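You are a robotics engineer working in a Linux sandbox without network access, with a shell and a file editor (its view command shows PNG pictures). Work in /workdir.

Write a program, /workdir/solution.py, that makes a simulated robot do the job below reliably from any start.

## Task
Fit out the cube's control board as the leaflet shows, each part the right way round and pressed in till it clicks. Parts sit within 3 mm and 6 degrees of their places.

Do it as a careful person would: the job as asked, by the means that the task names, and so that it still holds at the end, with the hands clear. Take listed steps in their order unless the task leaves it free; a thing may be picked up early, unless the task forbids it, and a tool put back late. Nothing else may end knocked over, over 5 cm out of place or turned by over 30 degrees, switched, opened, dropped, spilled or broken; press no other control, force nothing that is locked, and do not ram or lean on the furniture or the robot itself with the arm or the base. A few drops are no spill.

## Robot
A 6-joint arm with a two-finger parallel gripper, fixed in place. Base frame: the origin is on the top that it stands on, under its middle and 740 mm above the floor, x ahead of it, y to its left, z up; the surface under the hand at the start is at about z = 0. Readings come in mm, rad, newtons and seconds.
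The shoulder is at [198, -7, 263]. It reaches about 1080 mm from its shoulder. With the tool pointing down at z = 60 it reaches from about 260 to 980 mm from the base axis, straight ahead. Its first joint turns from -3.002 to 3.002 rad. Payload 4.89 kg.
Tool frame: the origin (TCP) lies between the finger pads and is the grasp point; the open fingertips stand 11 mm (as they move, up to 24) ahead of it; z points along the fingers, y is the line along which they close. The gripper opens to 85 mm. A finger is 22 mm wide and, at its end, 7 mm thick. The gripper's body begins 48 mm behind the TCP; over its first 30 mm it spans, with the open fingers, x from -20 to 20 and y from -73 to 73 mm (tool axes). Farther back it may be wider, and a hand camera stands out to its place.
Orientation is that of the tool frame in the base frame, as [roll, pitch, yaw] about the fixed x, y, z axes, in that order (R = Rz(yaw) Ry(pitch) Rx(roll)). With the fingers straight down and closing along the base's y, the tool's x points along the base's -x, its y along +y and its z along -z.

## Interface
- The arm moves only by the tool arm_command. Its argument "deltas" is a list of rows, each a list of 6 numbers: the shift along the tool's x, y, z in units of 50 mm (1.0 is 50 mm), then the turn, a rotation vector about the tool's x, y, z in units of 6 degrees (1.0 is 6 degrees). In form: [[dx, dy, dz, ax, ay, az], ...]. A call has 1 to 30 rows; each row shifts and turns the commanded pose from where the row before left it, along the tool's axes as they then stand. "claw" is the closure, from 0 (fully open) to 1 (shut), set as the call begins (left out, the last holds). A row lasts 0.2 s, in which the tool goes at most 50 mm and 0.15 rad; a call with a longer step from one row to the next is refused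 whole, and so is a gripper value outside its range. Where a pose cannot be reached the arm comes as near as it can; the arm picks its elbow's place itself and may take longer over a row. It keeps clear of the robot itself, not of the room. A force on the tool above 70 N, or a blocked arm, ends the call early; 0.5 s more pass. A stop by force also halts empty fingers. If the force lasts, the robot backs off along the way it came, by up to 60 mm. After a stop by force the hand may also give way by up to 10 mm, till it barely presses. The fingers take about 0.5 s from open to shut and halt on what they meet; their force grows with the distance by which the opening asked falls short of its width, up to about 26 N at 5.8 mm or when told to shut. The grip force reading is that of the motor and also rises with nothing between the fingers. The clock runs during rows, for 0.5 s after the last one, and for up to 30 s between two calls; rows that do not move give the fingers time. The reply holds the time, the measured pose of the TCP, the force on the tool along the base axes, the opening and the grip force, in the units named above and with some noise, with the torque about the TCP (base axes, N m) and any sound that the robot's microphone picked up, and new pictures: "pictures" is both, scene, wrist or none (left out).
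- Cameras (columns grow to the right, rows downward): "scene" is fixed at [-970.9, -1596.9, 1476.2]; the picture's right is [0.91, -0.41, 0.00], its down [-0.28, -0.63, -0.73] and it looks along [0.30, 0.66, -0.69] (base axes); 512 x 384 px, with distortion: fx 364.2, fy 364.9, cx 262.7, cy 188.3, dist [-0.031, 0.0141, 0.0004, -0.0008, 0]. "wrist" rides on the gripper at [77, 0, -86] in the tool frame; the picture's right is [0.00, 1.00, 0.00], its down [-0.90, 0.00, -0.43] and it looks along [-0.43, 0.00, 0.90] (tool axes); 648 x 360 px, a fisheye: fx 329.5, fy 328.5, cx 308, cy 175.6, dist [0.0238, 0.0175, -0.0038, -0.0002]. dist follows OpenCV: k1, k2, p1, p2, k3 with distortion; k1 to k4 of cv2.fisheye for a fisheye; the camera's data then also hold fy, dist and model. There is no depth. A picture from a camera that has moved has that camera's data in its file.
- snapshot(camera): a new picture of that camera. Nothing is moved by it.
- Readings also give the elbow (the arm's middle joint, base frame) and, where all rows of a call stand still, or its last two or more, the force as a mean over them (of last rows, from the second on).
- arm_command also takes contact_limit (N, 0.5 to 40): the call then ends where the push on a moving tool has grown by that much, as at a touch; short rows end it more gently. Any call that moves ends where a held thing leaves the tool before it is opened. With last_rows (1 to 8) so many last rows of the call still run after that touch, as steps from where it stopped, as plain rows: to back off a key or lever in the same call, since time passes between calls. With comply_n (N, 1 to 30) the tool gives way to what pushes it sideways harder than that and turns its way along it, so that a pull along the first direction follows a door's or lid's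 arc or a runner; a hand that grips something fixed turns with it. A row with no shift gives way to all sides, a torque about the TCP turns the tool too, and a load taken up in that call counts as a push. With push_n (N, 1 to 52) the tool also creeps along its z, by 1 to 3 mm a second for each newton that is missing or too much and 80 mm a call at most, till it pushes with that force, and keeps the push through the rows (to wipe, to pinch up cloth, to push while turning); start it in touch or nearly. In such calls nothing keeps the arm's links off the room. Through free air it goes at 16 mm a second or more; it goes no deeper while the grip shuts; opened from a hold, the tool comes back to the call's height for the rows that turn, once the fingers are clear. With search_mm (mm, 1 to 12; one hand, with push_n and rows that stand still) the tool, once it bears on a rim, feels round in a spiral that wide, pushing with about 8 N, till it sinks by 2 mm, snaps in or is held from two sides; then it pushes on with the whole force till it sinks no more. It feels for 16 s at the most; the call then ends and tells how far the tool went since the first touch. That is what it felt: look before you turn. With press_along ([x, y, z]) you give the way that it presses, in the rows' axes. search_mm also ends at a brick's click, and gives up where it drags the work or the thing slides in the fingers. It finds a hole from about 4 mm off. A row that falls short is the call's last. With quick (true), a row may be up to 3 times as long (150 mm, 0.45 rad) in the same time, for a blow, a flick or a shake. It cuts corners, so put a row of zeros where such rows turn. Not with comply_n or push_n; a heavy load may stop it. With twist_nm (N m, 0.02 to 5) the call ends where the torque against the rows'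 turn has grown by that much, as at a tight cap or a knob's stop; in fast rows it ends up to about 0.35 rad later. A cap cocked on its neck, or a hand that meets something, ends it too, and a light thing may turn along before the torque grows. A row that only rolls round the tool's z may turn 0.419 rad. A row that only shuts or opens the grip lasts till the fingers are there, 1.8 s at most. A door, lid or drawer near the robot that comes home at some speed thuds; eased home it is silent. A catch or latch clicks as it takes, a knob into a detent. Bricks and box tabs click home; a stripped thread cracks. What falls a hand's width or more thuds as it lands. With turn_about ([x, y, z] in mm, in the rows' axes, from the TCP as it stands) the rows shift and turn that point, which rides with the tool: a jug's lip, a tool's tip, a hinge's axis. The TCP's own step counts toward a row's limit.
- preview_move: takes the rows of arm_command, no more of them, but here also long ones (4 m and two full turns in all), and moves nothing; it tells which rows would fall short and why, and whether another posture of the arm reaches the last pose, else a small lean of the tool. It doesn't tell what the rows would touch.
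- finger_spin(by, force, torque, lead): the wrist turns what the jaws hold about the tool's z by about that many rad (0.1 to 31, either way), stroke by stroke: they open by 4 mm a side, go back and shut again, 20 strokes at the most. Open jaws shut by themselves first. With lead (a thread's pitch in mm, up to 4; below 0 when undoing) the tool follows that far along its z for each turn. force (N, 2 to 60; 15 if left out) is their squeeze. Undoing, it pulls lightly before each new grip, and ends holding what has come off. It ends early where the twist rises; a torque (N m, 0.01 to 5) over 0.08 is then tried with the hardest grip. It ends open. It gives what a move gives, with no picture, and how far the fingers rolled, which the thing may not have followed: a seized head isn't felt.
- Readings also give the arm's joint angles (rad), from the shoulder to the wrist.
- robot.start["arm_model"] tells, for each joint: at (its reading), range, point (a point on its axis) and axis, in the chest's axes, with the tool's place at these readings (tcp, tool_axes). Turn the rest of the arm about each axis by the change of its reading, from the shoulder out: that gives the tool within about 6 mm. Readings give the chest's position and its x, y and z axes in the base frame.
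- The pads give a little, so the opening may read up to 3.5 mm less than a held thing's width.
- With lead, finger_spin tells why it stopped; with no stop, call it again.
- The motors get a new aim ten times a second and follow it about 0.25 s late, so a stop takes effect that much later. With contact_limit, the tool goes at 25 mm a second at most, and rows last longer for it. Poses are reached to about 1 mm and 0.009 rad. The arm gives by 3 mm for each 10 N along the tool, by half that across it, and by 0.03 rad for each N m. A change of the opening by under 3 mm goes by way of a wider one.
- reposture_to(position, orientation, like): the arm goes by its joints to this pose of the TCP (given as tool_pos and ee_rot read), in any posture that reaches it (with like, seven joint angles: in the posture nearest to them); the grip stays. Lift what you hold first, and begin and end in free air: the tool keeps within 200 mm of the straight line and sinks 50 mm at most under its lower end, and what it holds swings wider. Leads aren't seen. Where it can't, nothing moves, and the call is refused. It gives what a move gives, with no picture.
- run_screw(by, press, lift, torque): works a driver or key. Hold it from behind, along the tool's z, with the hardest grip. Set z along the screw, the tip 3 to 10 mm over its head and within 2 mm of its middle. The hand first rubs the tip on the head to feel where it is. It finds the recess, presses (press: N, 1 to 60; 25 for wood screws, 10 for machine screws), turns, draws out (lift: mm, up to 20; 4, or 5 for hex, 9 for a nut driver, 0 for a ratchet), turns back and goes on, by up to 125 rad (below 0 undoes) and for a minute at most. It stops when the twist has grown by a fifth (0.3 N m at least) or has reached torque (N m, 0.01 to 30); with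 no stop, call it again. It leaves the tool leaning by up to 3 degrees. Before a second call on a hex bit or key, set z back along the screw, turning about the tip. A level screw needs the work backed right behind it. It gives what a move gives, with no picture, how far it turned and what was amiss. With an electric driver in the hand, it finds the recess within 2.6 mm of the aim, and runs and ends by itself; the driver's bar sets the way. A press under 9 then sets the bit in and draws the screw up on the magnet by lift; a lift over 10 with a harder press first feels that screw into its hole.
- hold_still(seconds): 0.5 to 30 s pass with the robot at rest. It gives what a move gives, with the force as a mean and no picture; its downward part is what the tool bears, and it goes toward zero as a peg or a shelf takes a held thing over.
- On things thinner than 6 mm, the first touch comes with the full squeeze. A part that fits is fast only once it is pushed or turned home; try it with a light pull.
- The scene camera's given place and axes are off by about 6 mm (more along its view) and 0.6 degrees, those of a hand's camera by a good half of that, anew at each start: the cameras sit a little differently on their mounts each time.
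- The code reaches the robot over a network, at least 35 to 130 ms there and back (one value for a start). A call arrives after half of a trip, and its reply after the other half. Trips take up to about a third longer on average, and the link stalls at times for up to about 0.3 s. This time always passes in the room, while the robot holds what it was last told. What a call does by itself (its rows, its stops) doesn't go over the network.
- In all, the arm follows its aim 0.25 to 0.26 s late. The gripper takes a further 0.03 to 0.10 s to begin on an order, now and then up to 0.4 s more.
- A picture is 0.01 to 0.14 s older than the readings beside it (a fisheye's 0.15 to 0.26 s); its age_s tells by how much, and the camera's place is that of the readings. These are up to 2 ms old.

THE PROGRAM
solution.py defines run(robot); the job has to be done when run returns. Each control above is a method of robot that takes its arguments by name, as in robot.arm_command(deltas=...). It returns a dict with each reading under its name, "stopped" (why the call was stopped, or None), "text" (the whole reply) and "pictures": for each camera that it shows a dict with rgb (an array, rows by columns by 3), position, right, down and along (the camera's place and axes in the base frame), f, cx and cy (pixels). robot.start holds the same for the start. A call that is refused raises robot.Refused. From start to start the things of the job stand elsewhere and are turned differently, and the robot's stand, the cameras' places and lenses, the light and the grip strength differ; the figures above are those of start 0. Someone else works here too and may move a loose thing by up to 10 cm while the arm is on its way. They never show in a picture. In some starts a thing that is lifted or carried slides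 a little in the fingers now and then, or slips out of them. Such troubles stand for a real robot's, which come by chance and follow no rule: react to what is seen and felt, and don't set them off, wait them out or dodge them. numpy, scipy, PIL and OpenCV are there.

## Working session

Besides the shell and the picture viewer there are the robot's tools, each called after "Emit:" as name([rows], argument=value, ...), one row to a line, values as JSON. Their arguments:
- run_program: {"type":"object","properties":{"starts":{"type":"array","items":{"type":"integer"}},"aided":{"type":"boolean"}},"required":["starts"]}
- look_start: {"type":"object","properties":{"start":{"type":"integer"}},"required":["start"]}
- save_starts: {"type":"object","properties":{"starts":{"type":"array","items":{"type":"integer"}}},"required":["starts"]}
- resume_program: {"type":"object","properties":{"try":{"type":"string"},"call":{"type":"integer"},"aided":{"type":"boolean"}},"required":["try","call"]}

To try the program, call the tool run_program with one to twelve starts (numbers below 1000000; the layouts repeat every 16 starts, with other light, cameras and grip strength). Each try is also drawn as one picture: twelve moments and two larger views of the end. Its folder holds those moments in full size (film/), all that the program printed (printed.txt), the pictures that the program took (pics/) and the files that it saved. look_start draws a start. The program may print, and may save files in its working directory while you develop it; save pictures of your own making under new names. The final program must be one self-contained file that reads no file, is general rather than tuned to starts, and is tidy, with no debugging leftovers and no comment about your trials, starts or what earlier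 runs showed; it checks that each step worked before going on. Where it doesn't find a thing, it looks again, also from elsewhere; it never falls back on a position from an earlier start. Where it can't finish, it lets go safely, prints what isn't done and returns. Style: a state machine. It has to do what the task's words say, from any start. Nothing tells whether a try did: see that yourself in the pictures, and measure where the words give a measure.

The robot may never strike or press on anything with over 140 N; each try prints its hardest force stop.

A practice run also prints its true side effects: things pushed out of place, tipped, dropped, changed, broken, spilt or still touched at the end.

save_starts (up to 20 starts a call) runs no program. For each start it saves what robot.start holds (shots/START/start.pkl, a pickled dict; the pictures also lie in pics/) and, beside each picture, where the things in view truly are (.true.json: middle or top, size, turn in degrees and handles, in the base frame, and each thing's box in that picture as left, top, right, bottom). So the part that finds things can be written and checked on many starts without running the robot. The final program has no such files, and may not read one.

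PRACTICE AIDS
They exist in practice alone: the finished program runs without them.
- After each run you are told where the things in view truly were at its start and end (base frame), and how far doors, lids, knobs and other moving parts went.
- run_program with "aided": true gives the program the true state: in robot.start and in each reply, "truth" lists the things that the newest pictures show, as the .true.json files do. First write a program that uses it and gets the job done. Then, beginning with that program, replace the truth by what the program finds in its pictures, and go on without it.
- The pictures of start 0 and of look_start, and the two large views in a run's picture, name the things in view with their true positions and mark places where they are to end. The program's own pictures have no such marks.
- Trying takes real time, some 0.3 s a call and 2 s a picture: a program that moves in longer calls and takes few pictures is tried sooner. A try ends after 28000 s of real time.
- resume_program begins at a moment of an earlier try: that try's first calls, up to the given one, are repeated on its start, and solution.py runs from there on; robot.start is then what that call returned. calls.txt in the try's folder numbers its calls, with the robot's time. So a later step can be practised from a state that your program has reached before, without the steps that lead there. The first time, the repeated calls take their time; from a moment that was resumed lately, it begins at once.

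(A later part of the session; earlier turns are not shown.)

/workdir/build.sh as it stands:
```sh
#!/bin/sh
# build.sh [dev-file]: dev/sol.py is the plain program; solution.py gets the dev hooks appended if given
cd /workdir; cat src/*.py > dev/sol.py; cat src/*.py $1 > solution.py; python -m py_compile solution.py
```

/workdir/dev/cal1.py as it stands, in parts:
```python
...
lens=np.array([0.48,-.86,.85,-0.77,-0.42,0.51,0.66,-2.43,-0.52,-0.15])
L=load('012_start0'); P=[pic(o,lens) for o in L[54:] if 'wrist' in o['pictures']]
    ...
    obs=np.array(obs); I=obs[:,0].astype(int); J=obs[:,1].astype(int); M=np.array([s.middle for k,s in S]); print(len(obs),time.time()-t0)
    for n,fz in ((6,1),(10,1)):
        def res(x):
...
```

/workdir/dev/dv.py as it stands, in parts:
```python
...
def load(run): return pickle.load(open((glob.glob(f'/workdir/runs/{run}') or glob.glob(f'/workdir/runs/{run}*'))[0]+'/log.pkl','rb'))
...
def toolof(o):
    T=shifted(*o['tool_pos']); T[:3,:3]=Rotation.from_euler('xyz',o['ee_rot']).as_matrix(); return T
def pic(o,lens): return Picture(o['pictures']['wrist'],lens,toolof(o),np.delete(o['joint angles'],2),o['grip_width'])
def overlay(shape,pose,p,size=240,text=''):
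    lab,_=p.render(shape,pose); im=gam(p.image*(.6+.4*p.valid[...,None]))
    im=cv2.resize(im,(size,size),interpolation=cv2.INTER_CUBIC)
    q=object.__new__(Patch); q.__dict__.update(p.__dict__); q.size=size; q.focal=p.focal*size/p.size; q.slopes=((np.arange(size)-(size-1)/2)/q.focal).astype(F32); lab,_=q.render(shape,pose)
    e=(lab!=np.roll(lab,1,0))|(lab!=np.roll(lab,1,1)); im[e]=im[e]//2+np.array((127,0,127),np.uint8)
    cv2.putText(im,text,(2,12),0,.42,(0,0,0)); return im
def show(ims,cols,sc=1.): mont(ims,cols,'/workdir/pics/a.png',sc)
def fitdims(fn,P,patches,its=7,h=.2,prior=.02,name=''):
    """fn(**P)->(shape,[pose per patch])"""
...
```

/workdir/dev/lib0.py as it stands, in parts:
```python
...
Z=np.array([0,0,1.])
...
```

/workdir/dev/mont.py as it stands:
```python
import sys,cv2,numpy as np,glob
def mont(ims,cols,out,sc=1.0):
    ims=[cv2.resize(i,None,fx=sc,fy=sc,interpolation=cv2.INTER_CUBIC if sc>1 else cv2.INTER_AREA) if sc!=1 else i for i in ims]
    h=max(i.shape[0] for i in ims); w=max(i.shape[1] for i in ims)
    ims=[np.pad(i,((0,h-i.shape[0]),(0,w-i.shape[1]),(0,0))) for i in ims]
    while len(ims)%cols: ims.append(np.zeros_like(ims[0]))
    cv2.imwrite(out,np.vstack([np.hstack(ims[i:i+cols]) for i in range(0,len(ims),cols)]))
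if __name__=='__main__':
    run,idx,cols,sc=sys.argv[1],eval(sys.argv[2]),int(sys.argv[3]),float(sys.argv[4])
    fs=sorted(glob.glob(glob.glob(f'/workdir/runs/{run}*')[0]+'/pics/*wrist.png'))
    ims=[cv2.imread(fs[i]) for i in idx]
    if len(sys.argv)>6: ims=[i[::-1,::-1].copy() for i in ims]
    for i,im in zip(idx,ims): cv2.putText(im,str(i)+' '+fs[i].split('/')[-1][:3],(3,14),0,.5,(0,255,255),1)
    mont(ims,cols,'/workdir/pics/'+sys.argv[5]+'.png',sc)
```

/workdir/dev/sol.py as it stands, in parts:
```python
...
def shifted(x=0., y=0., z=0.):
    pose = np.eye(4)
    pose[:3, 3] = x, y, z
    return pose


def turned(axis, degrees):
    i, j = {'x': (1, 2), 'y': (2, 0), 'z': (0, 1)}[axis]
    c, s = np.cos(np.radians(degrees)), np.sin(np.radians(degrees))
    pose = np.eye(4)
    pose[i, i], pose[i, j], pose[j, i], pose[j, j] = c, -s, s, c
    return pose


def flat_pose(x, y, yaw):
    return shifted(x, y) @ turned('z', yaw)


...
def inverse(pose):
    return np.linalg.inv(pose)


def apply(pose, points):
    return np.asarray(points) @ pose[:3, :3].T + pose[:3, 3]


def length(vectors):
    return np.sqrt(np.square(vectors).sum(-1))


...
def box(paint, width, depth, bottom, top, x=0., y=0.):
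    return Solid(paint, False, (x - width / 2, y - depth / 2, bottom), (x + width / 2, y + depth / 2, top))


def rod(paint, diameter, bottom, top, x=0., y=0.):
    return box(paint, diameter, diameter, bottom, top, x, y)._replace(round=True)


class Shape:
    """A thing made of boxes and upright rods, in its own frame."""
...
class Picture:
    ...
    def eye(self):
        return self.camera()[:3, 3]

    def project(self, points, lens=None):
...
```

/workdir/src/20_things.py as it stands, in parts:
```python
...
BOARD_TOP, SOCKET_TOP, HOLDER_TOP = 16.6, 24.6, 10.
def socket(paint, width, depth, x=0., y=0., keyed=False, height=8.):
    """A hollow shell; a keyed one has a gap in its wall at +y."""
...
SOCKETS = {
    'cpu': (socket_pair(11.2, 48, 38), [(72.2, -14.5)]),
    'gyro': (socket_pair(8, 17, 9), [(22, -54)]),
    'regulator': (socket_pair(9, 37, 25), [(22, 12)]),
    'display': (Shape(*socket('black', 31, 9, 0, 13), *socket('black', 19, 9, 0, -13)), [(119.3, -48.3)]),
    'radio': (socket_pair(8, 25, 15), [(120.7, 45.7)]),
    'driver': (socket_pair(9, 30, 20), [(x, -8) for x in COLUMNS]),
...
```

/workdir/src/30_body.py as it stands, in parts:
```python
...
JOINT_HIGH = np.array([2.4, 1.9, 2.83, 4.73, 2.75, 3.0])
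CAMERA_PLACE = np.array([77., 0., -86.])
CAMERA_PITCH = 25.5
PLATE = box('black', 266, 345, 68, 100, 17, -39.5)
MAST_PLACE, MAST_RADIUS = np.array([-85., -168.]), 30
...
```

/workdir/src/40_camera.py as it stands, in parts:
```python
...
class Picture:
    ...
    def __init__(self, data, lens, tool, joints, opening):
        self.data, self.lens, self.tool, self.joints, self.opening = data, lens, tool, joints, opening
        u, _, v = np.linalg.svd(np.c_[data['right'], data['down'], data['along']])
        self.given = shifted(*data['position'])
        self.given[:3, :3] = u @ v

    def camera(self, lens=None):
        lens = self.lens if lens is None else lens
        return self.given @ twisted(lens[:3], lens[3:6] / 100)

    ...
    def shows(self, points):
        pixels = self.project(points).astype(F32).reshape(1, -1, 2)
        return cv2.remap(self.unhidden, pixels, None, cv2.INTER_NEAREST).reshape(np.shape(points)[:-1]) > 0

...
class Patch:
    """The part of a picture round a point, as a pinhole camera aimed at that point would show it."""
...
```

View /workdir/pics/a.png

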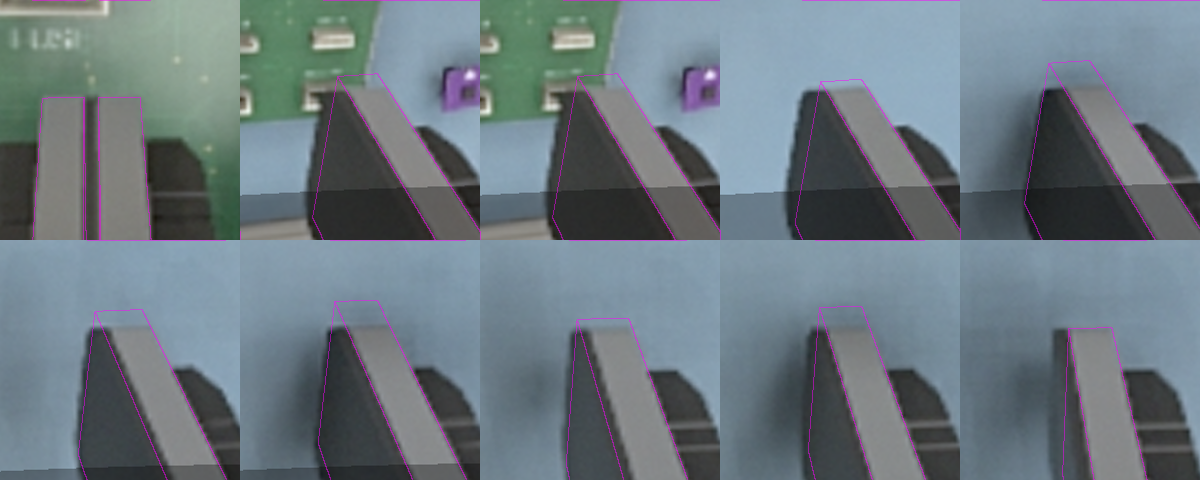

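```bash
cd /workdir/dev; python - <<'E'
from dv import *
for run in ('012_start0','004','005','007_start3','008_start12'):
    O=[o for o in load(run) if 'wrist' in o['pictures']]
    T=np.array([toolof(o) for o in O]); C=np.array([pic(o,0).given for o in O]); Rl=np.linalg.inv(T)@C
    R0=Rotation.from_matrix(Rl[:,:3,:3]); rv=np.degrees((R0*R0.mean().inv()).as_rotvec()); p=Rl[:,:3,3]
    print(run,len(O),'mean',p.mean(0),'sd',p.std(0),'rot sd',rv.std(0))
    if len(O)>30:
        # world offset d:  C.p - T.p = R c + d
        A=np.concatenate([T[:,:3,:3],np.broadcast_to(np.eye(3),(len(O),3,3))],2).reshape(-1,6); b=(C[:,:3,3]-T[:,:3,3]).ravel(); x=np.linalg.lstsq(A,b)[0]; print(' const',x,(A@x-b).reshape(-1,3).std(0))
        A=np.concatenate([C[:,:3,:3],np.broadcast_to(np.eye(3),(len(O),3,3))],2).reshape(-1,6); x=np.linalg.lstsq(A,b)[0]; print(' camrot',x,(A@x-b).reshape(-1,3).std(0))
    if run[:3]=='012':
        for i in range(10,22): print(T[i,:3,3],T[i,:3,2],p[i],rv[i])
    if run=='005':
        for i in range(8,20): print(T[i,:3,3],O[i]['ft_force'],p[i],rv[i])
E
```

```text
012_start0 37 mean [ 76.76   0.04 -85.06] sd [0.48 0.25 0.19] rot sd [0.06 0.06 0.04]
 const [ 76.74   0.03 -86.25  -0.26  -0.07  -1.27] [0.16 0.14 0.18]
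 camrot [   0.04  -32.13 -110.92   -0.29    0.01   -1.32] [0.15 0.13 0.2 ]
[ 311.  -380.6   85.2] [ 0.43 -0.   -0.9 ] [ 75.95  -0.13 -85.2 ] [ 0.04 -0.01  0.04]
[ 362.9 -379.4   89.4] [-0.26  0.01 -0.97] [ 76.83   0.14 -85.2 ] [-0.02 -0.04 -0.04]
[ 346.3 -397.5   90. ] [ 0.    0.25 -0.97] [ 77.13   0.44 -85.  ] [-0.07 -0.07  0.02]
[ 343.9 -362.9   90.6] [-0.   -0.26 -0.97] [ 76.83  -0.02 -84.9 ] [ 0.04  0.13 -0.04]
[ 314.4 -459.5   84.4] [ 0.42 -0.   -0.91] [ 75.9    0.04 -85.29] [ 0.06 -0.03 -0.  ]
[ 361.5 -460.    89.2] [-0.26  0.   -0.97] [ 76.83  -0.02 -84.71] [ 0.02 -0.09 -0.05]
[ 344.6 -477.2   90.6] [-0.    0.26 -0.97] [ 77.17   0.08 -85.2 ] [-0.09 -0.04 -0.07]
[ 345.4 -443.3   90.2] [-0.   -0.26 -0.96] [ 76.97  -0.43 -85.12] [-0.01  0.12 -0.06]
[ 313.  -539.8   83.6] [ 0.43  0.   -0.9 ] [ 75.94   0.16 -85.43] [ 0.01 -0.03  0.03]
[ 361.4 -539.2   89.8] [-0.26  0.   -0.97] [ 76.7    0.36 -85.06] [ 0.05 -0.08  0.04]
[ 345.4 -558.4   90.7] [-0.    0.26 -0.97] [ 77.15   0.37 -84.88] [ 0.01 -0.02  0.06]
[ 344.2 -522.8   90.5] [ 0.01 -0.26 -0.97] [ 77.15  -0.2  -84.88] [-0.    0.11 -0.05]
004 72 mean [ 77.18  -0.07 -85.16] sd [0.53 0.26 0.27] rot sd [0.07 0.07 0.04]
 const [ 76.82  -0.03 -86.13  -0.28  -0.08  -1.15] [0.15 0.17 0.17]
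 camrot [  -0.01  -32.27 -110.81   -0.3    -0.01   -1.18] [0.15 0.15 0.2 ]
005 31 mean [ 76.92  -0.06 -85.01] sd [0.21 0.16 0.17] rot sd [0.07 0.03 0.03]
 const [ 76.8    0.02 -82.07  -0.2   -0.13   2.94] [0.13 0.13 0.17]
 camrot [   0.04  -33.9  -107.36   -0.24   -0.01    2.66] [0.13 0.12 0.16]
[  99.2 -519.7   24.3] [-0.6, 1.7, 7.9] [ 77.    0.1 -84.7] [-0.07  0.02 -0.01]
[ 100.4 -519.9   32.5] [-1.1, -0.1, 0.5] [ 77.    0.1 -84.8] [-0.07 -0.   -0.01]
[ 100.4 -520.2   24. ] [0.3, 1.8, 7.9] [ 77.1  -0.3 -84.7] [-0.09  0.01  0.01]
[  34.1 -428.1   72.2] [0.1, 0.2, 0.1] [ 76.92  -0.19 -84.95] [-0.05  0.03  0.06]
[ 311.8 -502.1   55.6] [0.1, 0.1, 0.8] [ 76.44   0.13 -84.9 ] [ 0.09 -0.05  0.05]
[ 310.9 -501.7   47.4] [-1.3, 2.8, 12.2] [ 76.75   0.12 -84.97] [ 0.15 -0.05 -0.02]
[ 311.7 -502.1   81.7] [0.0, 0.7, -0.7] [ 76.75  -0.02 -84.87] [ 0.09 -0.05  0.03]
[ 284.  -265.3   28.1] [0.3, -0.3, 0.3] [ 77.22  -0.22 -84.97] [-0.04  0.03 -0.01]
[ 291.1 -404.2   54.4] [-0.5, 0.2, 0.4] [ 77.2   -0.02 -85.26] [-0.05  0.03  0.04]
[ 291.4 -404.2   40.3] [2.6, 0.8, 7.4] [ 77.07  -0.12 -85.15] [-0.04 -0.02  0.  ]
[ 290.6 -403.7   76.9] [0.4, -0.3, -0.2] [ 76.77  -0.02 -85.15] [0.   0.03 0.01]
[ 158.6 -712.8   34. ] [0.0, -0.1, -0.9] [ 76.76  -0.   -84.95] [ 0.06  0.04 -0.02]
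007_start3 5 mean [ 76.58   0.08 -84.71] sd [0.18 0.21 0.11] rot sd [0.04 0.02 0.02]
008_start12 7 mean [ 76.54  -0.03 -85.27] sd [0.27 0.11 0.27] rot sd [0.08 0.09 0.04]
```

```bash
cd /workdir/dev; cat >> cal1.py <<'E'
G=[p.given.copy() for p in P]; Rl=np.array([inverse(p.tool)@p.given for p in P]); Mt=shifted(76.75,0,-86.2); Mt[:3,:3]=Rotation.from_matrix(Rl[:,:3,:3]).mean().as_matrix()
np.set_printoptions(precision=4); print(Mt,L[54]['pictures']['wrist']['down'],L[54]['ee_rot']); np.set_printoptions(precision=2)
XY=np.round(XY+(.15,0))
for a,b in ((0,0),(1,0),(1,1),(1,.5),(.5,.5),(0,1)):
    for p,g in zip(P,G):
        t=p.tool@Mt; p.given=shifted(*(a*t[:3,3]+(1-a)*(g[:3,3]+(.27,.07,1.25)))); p.given[:3,:3]=Rotation.from_matrix([t[:3,:3],g[:3,:3]]).mean([b+1e-9,1-b+1e-9]).as_matrix()
    def res(x):
        W=apply(flat_pose(*x[7:]),np.c_[XY,np.full(19,BOARD_TOP+x[6])]+M); l=np.r_[x[:6],np.zeros(4)]
        return np.concatenate([(p.project(W[J[I==i]],l)-obs[I==i,2:]).ravel() for i,p in enumerate(P)])
    f=least_squares(res,np.r_[lens[:6],0,303,-450,-90],loss='soft_l1',f_scale=.3); print(a,b,f.x,np.median(abs(f.fun))*1.48)
E
sed -i 's/for n,fz in ((6,1),(10,1)):/for n,fz in ((10,1),):/' cal1.py; python cal1.py | tail -11
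```

```text
 [ 0.   -0.23  0.02 -0.05  0.14 -0.09  0.27  0.07  0.02 -0.3   0.38 -0.02  0.14 -0.32  0.05  0.14 -0.13  0.04 -0.32  0.17 -0.11 -0.33  0.36 -0.21 -0.64  0.38  0.19]]
[[  0.0001  -0.9027  -0.4303  76.75  ]
 [  1.       0.0003  -0.0005   0.    ]
 [  0.0005  -0.4303   0.9027 -86.2   ]
 [  0.       0.       0.       1.    ]] [-1.     -0.0034  0.003 ] [3.138, -0.442, 0.005]
0 0 [   0.34   -0.93    1.94   -0.62    0.34    0.54   -0.19  303.25 -449.75  -90.33] 0.3383850833953176
1 0 [   0.33   -1.01    1.91   -0.69    0.37    0.54   -0.17  303.25 -449.75  -90.35] 0.3315436733695452
1 1 [   0.53   -1.12    1.84   -0.77    0.33    0.53   -0.11  303.35 -449.98  -90.36] 0.3153167930433318
1 0.5 [   0.43   -1.07    1.88   -0.73    0.35    0.53   -0.14  303.3  -449.86  -90.35] 0.31778393198699234
0.5 0.5 [   0.43   -1.01    1.9    -0.68    0.33    0.54   -0.16  303.3  -449.86  -90.35] 0.28951102104576193
0 1 [   0.55   -1.02    1.91   -0.67    0.29    0.53   -0.15  303.34 -449.98  -90.35] 0.35362490327120555
```

```bash
cd /workdir
python - <<'E'
import re
s=open('src/40_camera.py').read()
s=s.replace("""        u, _, v = np.linalg.svd(np.c_[data['right'], data['down'], data['along']])
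        self.given = shifted(*data['position'])
        self.given[:3, :3] = u @ v
""","").replace("return self.given @ twisted","return self.tool @ CAMERA @ twisted")
open('src/40_camera.py','w').write(s)
s=open('src/30_body.py').read()
s=s.replace("CAMERA_PLACE = np.array([77., 0., -86.])\nCAMERA_PITCH = 25.5\n","CAMERA = shifted(77, 0, -86) @ turned('y', -25.5) @ turned('z', 90)\n")
open('src/30_body.py','w').write(s)
s=open('src/20_things.py').read()
for a,b in (("(72.2, -14.5)","(72, -14)"),("(119.3, -48.3)","(119, -48)"),("(120.7, 45.7)","(121, 46)"),("67.5","68")): s=s.replace(a,b)
open('src/20_things.py','w').write(s)
E
cd dev; echo "LENS0=np.array([0.53,-.85,1.76,-0.77,0.33,0.53,0,0,0,0])" >> dv.py; cat > dims2.py <<'E'
from dv import *
print(CAMERA)
lens=LENS0
L=load('012_start0'); P=[pic(o,lens) for o in L[54:] if 'wrist' in o['pictures']]
B=flat_pose(303.35,-449.98,-90.36); ims=[]
def go(k,fn,**D):
    s,xy=SOCKETS[k]; T=B@shifted(*xy[-1],BOARD_TOP); c=apply(T,s.middle)
    pa=[Patch(p,c,s.radius+4,.2) for p in sorted(P,key=lambda p:length(c-p.eye)) if p.shows(apply(T,s.corners)).all()][:8]
    f=lambda x,y,**d:(Shape(*fn(**d)),T@shifted(x,y))
    D=fitdims(f,dict(x=0,y=0,**D),pa,5,name=k); ims.extend(overlay(*f(**D),p) for p in pa[:2])
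for k,h,a,b in (('cpu',11.2,52,42),('gyro',8,21,13),('regulator',9,41,29),('radio',8,29,19),('driver',9,34,24)):
    go(k,lambda h,a,b,w:socket('k',w,a,-h)+socket('k',w,b,h),h=h,a=a,b=b,w=9)
go('display',lambda h,a,b,w:socket('k',a,w,0,h)+socket('k',b,w,0,-h),h=13,a=31,b=19,w=9)
for k,w,d in (('fuse',19,6),('green',19.5,11.7),('relay',18.7,14.8),('orange',14.3,11.7)): go(k,lambda w,d:socket('k',w,d,keyed=k!='fuse'),w=w,d=d)
go('knob',lambda w,h,d,h2,d2,h3:[box('s',w,w,0,h),rod('s',d,h,h2),rod('s',d2,h2,h3)],w=14,h=7,d=8,h2=10,d2=5,h3=21)
show(ims,8)
E
cat > dims3.py <<'E'
from dv import *
lens=LENS0; L=load('004'); L2=load('012_start0'); ims=[]
def go(name,fn,O,c,yaw,R0=np.eye(4),**D):
    s=Shape(*fn(**D)); T=shifted(*c)@turned('z',yaw)
    pa=[Patch(p,np.array(c,float),s.radius+4,.17) for p in [pic(o,lens) for o in O] if p.shows(np.array(c,float))]
    f=lambda x,y,a,**d:(Shape(*fn(**d)),T@flat_pose(x,y,3*a)@R0)
    D=fitdims(f,dict(x=0,y=0,a=0,**D),pa,7,name=f'{name} {len(pa)}'); ims.extend(overlay(*f(**D),p) for p in pa[-3:])
def mod(w,l,h,a,b,z,t,hw): return [box('p',w,l,z-t,z),box('k',hw,a,0,z-t,-h),box('k',hw,b,0,z-t,h)]
C=dict(z=10.6,t=1.6,hw=5); Z=lambda z:shifted(0,0,-z)
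which=sys.argv[1]
if which=='a':
  go('cpu',lambda sh,sy,uh,uy,**k:mod(**k)+[box('s',16,22,10,sh,0,sy),box('s',9,8,10,uh,0,uy),box('s',8,8,10,12,0,-9)],[L[24],L2[51],L2[53]],(224,-192,7),36,Z(7),w=32,l=58,h=11.2,a=48,b=38,sh=14,sy=12,uh=14,uy=-25.5,**C)
  go('regulator',lambda iw,ih,cd,ch,cy,**k:mod(**k)+[box('s',iw,iw,10,ih),rod('s',cd,10,ch,0,cy),rod('s',cd,10,ch,0,-cy)],[L[i] for i in range(28,34) if L[i]['pictures']],(34,-428,11),64,Z(11),w=28,l=46,h=9,a=37,b=25,iw=12,ih=17,cd=8,ch=22,cy=15,**C)
  go('gyro',lambda iw,ih,iy,**k:mod(**k)+[box('s',iw,iw,10,ih,0,iy),box('s',5,3,10,k['z']+.05,0,8.5)],[L2[i] for i in (40,42,44,45)],(378,-272,7),97,Z(7),w=26,l=26,h=8,a=17,b=9,iw=8,ih=13,iy=-1,**C)
  go('radio',lambda iw,il,ih,iy,**k:mod(**k)+[box('s',iw,il,10,ih,0,iy)],[L2[i] for i in (46,47,49)],(328,-128,7),-108,Z(7),w=26,l=40,h=8,a=25,b=15,iw=11,il=18,ih=14,iy=-4,**C)
  go('display',lambda w,l,z,t,iw,il,ih,iy,a,b:[box('p',w,l,z-t,z),box('k',a,5,0,9,0,13),box('k',b,5,0,9,0,-13),box('s',iw,il,10,ih,0,iy),box('o',12,9,10,z+.3,0,-12)],[L[i] for i in range(47,52) if L[i]['pictures']],(426,-91,8),124,Z(8),w=38,l=38,z=10.6,t=1.6,iw=35,il=23,ih=15,iy=5,a=27,b=15)
  go('driver',lambda fp,fw,il,ih,iy,bh,cd,ch,cy,**k:mod(**k)+[box('s',fw,il,bh,ih,fp*i,iy) for i in range(-2,3)]+[box('s',4*fp+fw,il,10,bh,0,iy),rod('s',cd,10,ch,0,cy)],[L[i] for i in range(53,58) if L[i]['pictures']]+[L2[40],L2[46]],(392,-195,13),-21,Z(13),w=28,l=36,h=9,a=30,b=20,fp=2.9,fw=1.2,il=18,ih=25,iy=-5,bh=13,cd=6.3,ch=18,cy=12,**C)
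else:
  def block(n,w,d,h,ph,pw,pd,py,kw,kd,sy,hz=14,hh=5): return [box('g',w,d,ph,h),box('g',pw,pd,0,ph,0,py),box('g',kw,kd,.5,ph,0,py+pd/2+kd/2)]+[rod('s',3.6,h,h+.1,5*(i-(n-1)/2),sy) for i in range(n)]+[box('k',3.2,.1,hz-hh/2,hz+hh/2,5*(i-(n-1)/2),-d/2) for i in range(n)]
  go('green',lambda **k:block(3,**k),[L[i] for i in range(70,75)],(159,-713,12),11,Z(12),w=17,d=14,h=24,ph=9,pw=15,pd=7,py=1.2,kw=3,kd=2,sy=-1,hz=14,hh=5)
  go('orange',lambda **k:block(2,**k),[L[i] for i in (59,60,61,63)],(184,-451,7),129,turned('x',90)@Z(12),w=12,d=14,h=24,ph=9,pw=10,pd=7,py=1.2,kw=3,kd=2,sy=-1)
  go('relay',lambda w,d,h,ph,pw,pd,py,kd,kw:[box('g',w,d,ph,h),box('k',pw,pd,0,ph,0,py),box('k',kw,kd,.5,ph,0,py+pd/2+kd/2)],[L[i] for i in (64,66,67,68)],(162,-586,13),-108,Z(13),w=20,d=16,h=26,ph=9,pw=14,pd=10,py=0,kd=2,kw=3)
  go('fuse',lambda w,d,h,ph,pw,pd,cw,cd,ch:[box('y',w,d,ph,h-ch),box('y',cw,cd,h-ch,h),box('s',pw,pd,0,ph)],[L[i] for i in range(76,81)],(376,-700,2),127,turned('x',86)@Z(10.5),w=18.5,d=4,h=21,ph=9,pw=15,pd=1,cw=19,cd=5.2,ch=2)
  go('knob',lambda d,h:[rod('y',d,0,h)],[L[i] for i in (81,83,84,85)],(426,-715,8),0,Z(8),d=18,h=16)
mont(ims,9,f'/workdir/pics/{which}2.png')
E
(python dims3.py a > a.txt 2>&1 &) ; python dims2.py; python dims3.py b; sleep 20; cat a.txt; python -c "
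from dv import *
I=[cv2.imread(f'../pics/{n}.png') for n in ('a2','b2')]; cv2.imwrite('../pics/b.png',cv2.resize(np.vstack(I),None,fx=.88,fy=.88,interpolation=cv2.INTER_AREA))"
```

```text
[[  0.    -0.9   -0.43  77.  ]
 [  1.     0.     0.     0.  ]
 [  0.    -0.43   0.9  -86.  ]
 [  0.     0.     0.     1.  ]]
cpu x=0.15 y=0.15 h=11.04 a=51.81 b=39.85 w=9.19
gyro x=0.01 y=0.08 h=7.98 a=22.03 b=13.88 w=9.05
regulator x=0.18 y=0.13 h=9.01 a=40.01 b=27.89 w=9.28
radio x=0.10 y=0.08 h=7.98 a=29.98 b=19.83 w=9.23
driver x=0.02 y=-0.09 h=8.98 a=32.46 b=22.36 w=9.37
display x=0.20 y=0.10 h=13.53 a=32.06 b=20.12 w=8.79
fuse x=0.05 y=0.01 w=18.82 d=5.54
green x=0.06 y=0.08 w=19.17 d=11.04
relay x=0.05 y=0.06 w=18.34 d=14.51
orange x=0.10 y=0.12 w=13.92 d=11.13
knob x=-0.08 y=-0.12 w=13.81 h=6.76 d=8.57 h2=9.41 d2=4.94 h3=20.78
green 5 x=-0.03 y=-0.02 a=-0.21 w=17.03 d=13.66 h=23.91 ph=9.57 pw=15.32 pd=6.63 py=0.90 kw=3.25 kd=1.92 sy=-1.01 hz=14.35 hh=5.05
orange 4 x=-0.06 y=-0.21 a=-0.17 w=11.61 d=13.67 h=23.81 ph=9.10 pw=9.28 pd=6.22 py=1.26 kw=2.92 kd=1.65 sy=-1.15
relay 4 x=-0.48 y=0.02 a=-0.02 w=19.66 d=15.47 h=25.98 ph=9.36 pw=13.76 pd=10.27 py=0.29 kd=1.49 kw=2.08
fuse 5 x=-0.29 y=-0.34 a=-0.21 w=18.32 d=4.37 h=20.81 ph=8.27 pw=14.46 pd=1.73 cw=18.71 cd=5.65 ch=2.66
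knob 4 x=-0.21 y=0.11 a=-0.14 d=18.41 h=15.61
Traceback (most recent call last):
  File "/workdir/dev/dims3.py", line 12, in <module>
    go('cpu',lambda sh,sy,uh,uy,**k:mod(**k)+[box('s',16,22,10,sh,0,sy),box('s',9,8,10,uh,0,uy),box('s',8,8,10,12,0,-9)],[L[24],L2[51],L2[53]],(224,-192,7),36,Z(7),w=32,l=58,h=11.2,a=48,b=38,sh=14,sy=12,uh=14,uy=-25.5,**C)
    ~~^^^^^^^^^^^^^^^^^^^^^^^^^^^^^^^^^^^^^^^^^^^^^^^^^^^^^^^^^^^^^^^^^^^^^^^^^^^^^^^^^^^^^^^^^^^^^^^^^^^^^^^^^^^^^^^^^^^^^^^^^^^^^^^^^^^^^^^^^^^^^^^^^^^^^^^^^^^^^^^^^^^^^^^^^^^^^^^^^^^^^^^^^^^^^^^^^^^^^^^^^^^^^^^^^^^^^^^^
  File "/workdir/dev/dims3.py", line 7, in go
    D=fitdims(f,dict(x=0,y=0,a=0,**D),pa,7,name=f'{name} {len(pa)}'); ims.extend(overlay(*f(**D),p) for p in pa[-3:])
                ~~~~^^^^^^^^^^^^^^^^^
TypeError: dict() got multiple values for keyword argument 'a'[ WARN:0@0.256] global loadsave.cpp:275 findDecoder imread_('../pics/a2.png'): can't open/read file: check file path/integrity
Traceback (most recent call last):
  File "<string>", line 3, in <module>
    I=[cv2.imread(f'../pics/{n}.png') for n in ('a2','b2')]; cv2.imwrite('../pics/b.png',cv2.resize(np.vstack(I),None,fx=.88,fy=.88,interpolation=cv2.INTER_AREA))
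                                                                                                    ~~~~~~~~~^^^
ValueError: all the input arrays must have same number of dimensions, but the array at index 0 has 2 dimension(s) and the array at index 1 has 3 dimension(s)
```

View /workdir/pics/a.png

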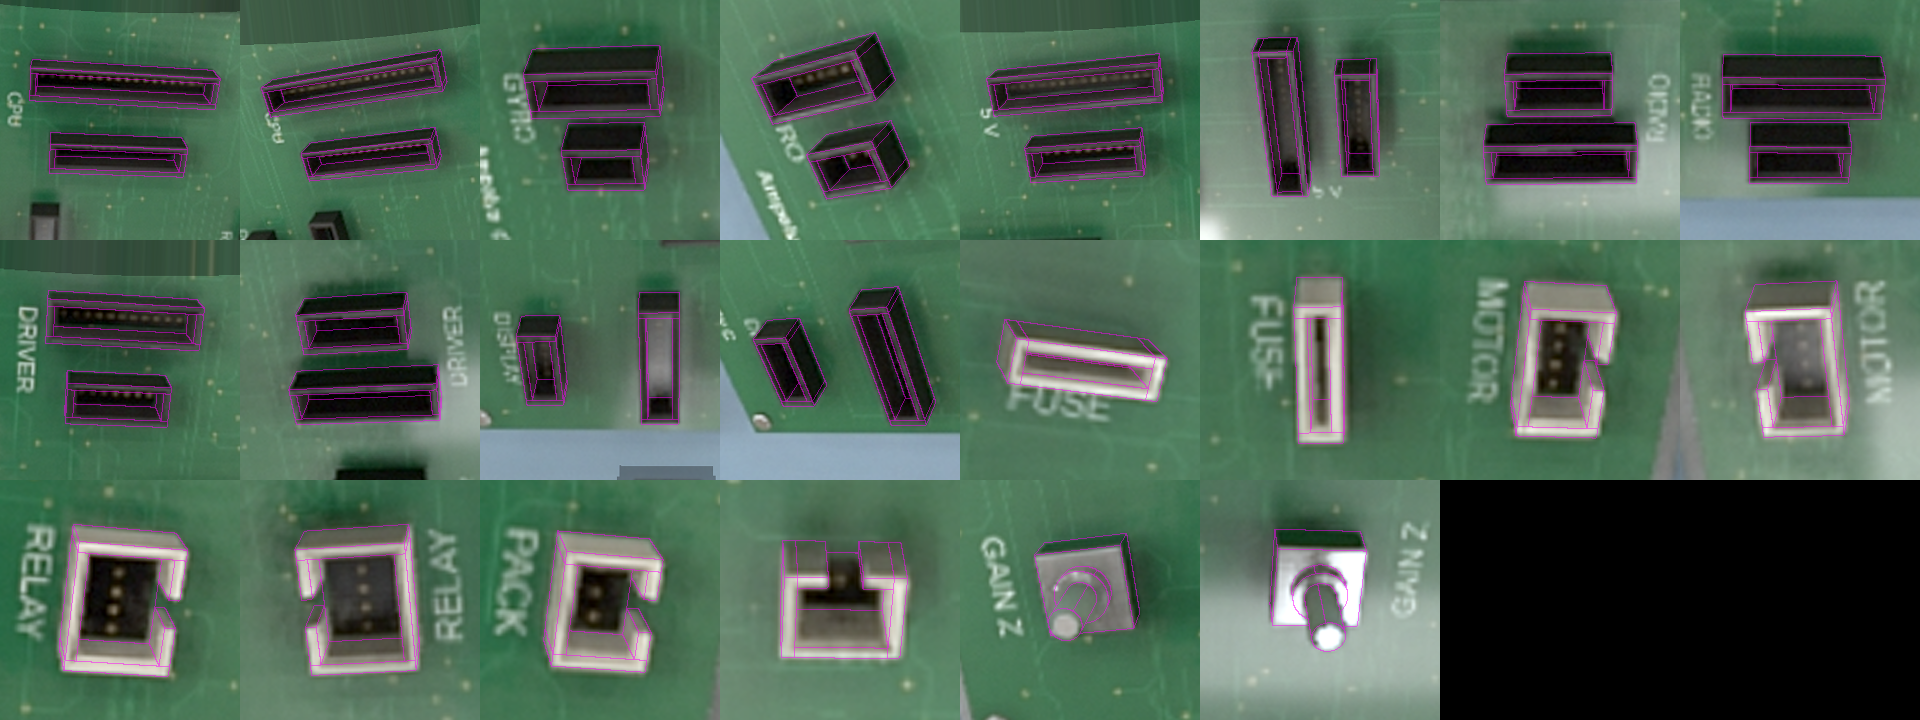

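View /workdir/pics/b.png

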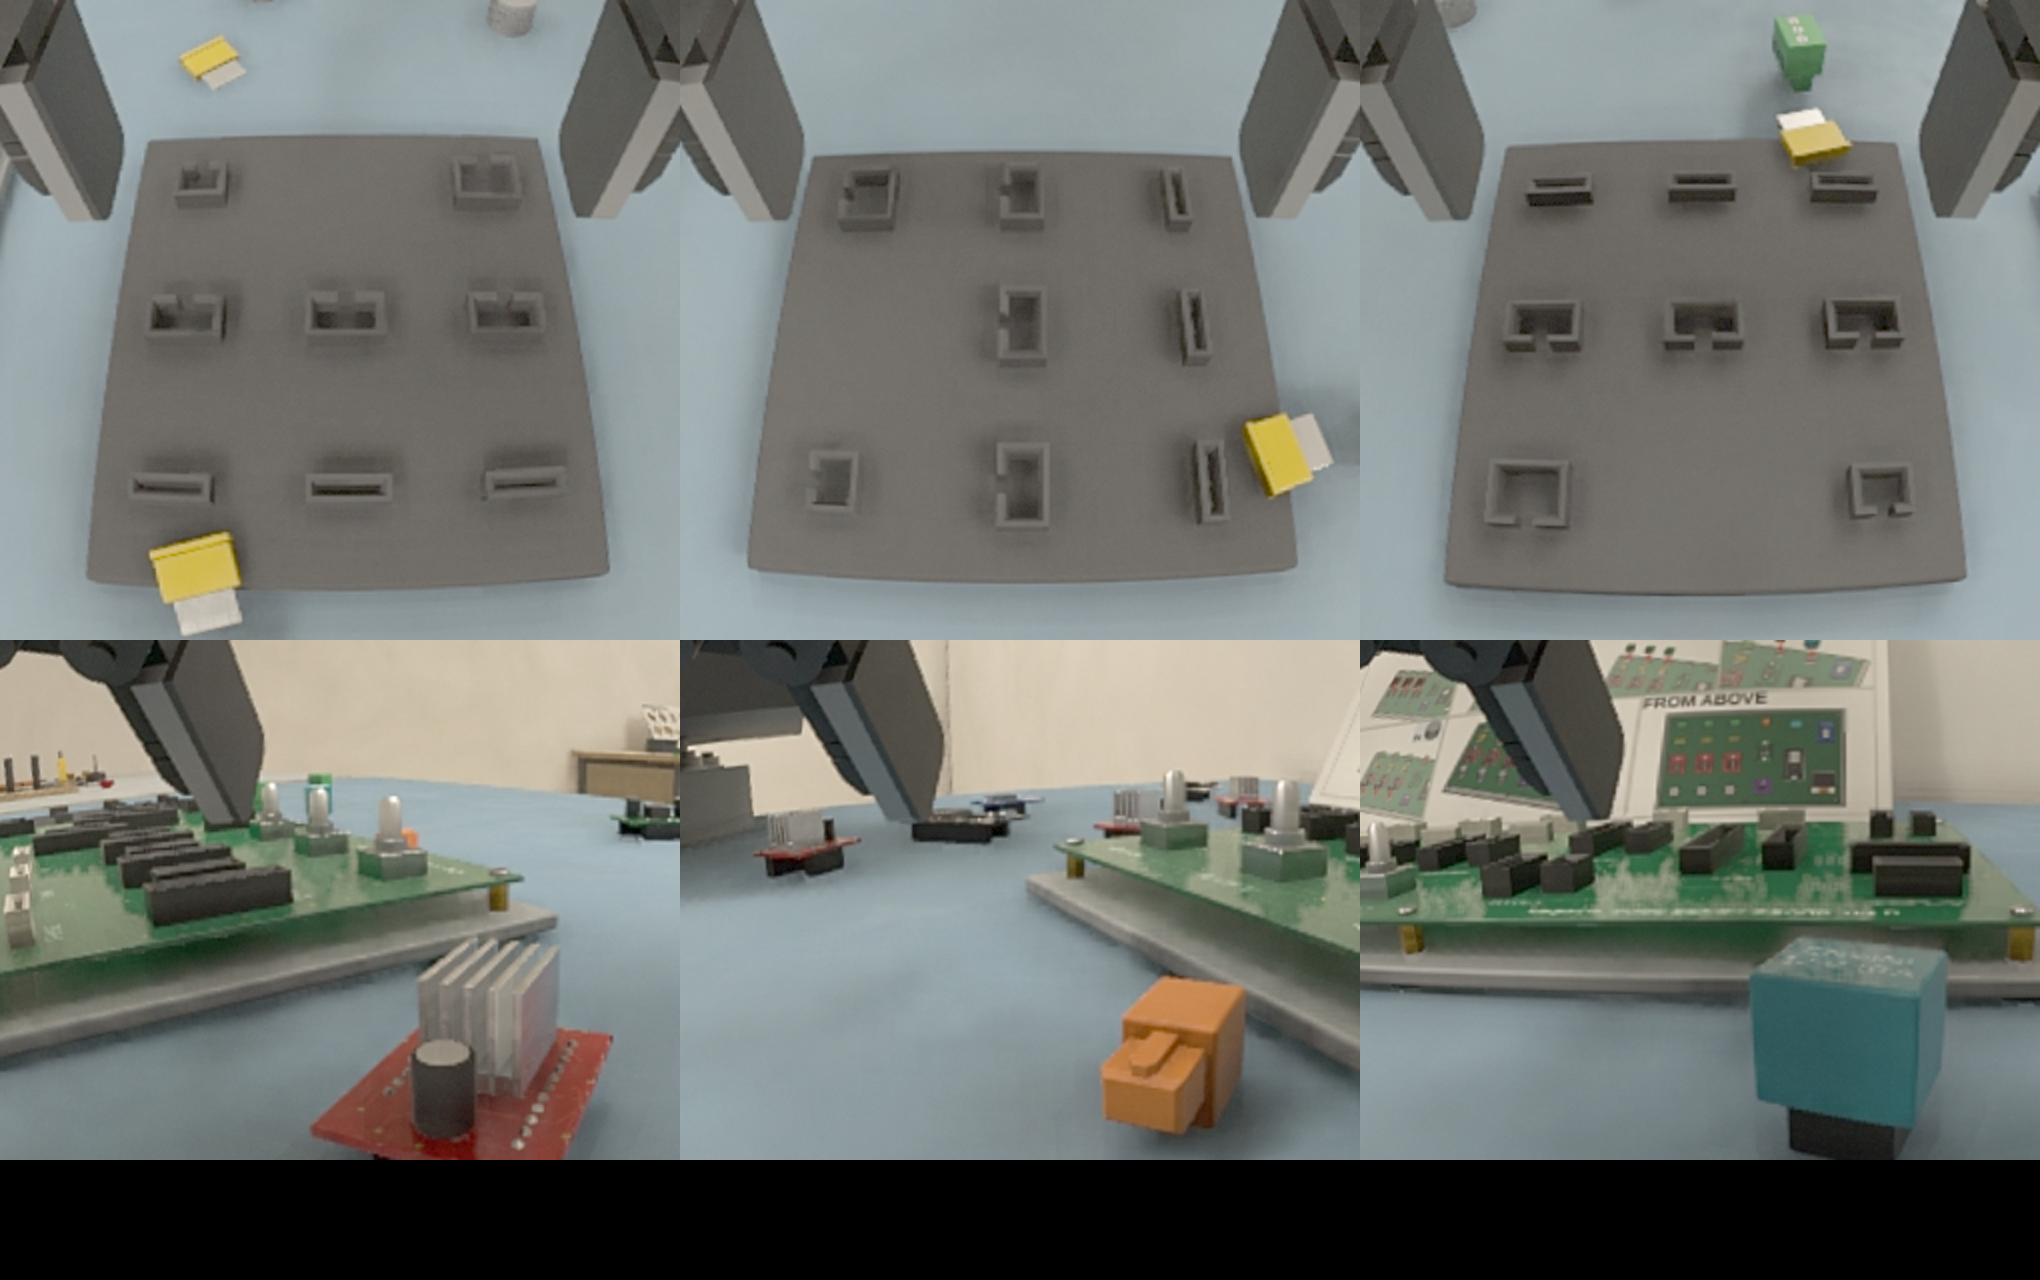

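```bash
cd /workdir/dev; rm ../pics/b.png; sed -i 's/f=lambda x,y,a,\*\*d:(Shape(\*fn(\*\*d)),T@flat_pose(x,y,3\*a)@R0)/f=lambda x,y,A,**d:(Shape(*fn(**d)),T@flat_pose(x,y,3*A)@R0)/; s/dict(x=0,y=0,a=0,/dict(x=0,y=0,A=0,/' dims3.py; python dims3.py a;  python -c "
from dv import *
I=[cv2.imread(f'../pics/{n}.png') for n in ('a2','b2')]; cv2.imwrite('../pics/b.png',cv2.resize(np.vstack(I),None,fx=.88,fy=.88,interpolation=cv2.INTER_AREA))"
```

```text
cpu 3 x=-0.04 y=-0.49 A=0.03 w=30.73 l=57.93 h=10.89 a=48.00 b=36.24 sh=14.27 sy=11.74 uh=14.16 uy=-24.83 z=11.11 t=2.07 hw=3.44
regulator 5 x=-0.13 y=-0.11 A=0.09 w=27.81 l=45.52 h=10.61 a=34.20 b=22.11 iw=12.27 ih=18.33 cd=7.52 ch=22.41 cy=14.93 z=10.87 t=1.30 hw=4.13
gyro 4 x=-0.48 y=-0.01 A=-0.12 w=25.79 l=25.30 h=7.69 a=16.73 b=10.21 iw=8.48 ih=13.24 iy=-1.95 z=11.01 t=1.46 hw=4.84
radio 3 x=0.13 y=-0.37 A=-0.13 w=25.83 l=39.68 h=7.59 a=26.26 b=17.14 iw=10.94 il=17.82 ih=14.53 iy=-4.03 z=11.04 t=1.35 hw=4.28
display 4 x=0.47 y=-0.15 A=-0.09 w=37.68 l=37.96 z=11.05 t=1.34 iw=35.01 il=23.61 ih=15.03 iy=4.19 a=28.43 b=16.42
driver 5 x=-0.08 y=0.57 A=0.09 w=27.81 l=35.75 h=8.78 a=28.81 b=20.49 fp=2.93 fw=1.12 il=18.43 ih=24.92 iy=-5.24 bh=13.22 cd=6.20 ch=19.99 cy=11.43 z=10.82 t=1.31 hw=3.73
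```

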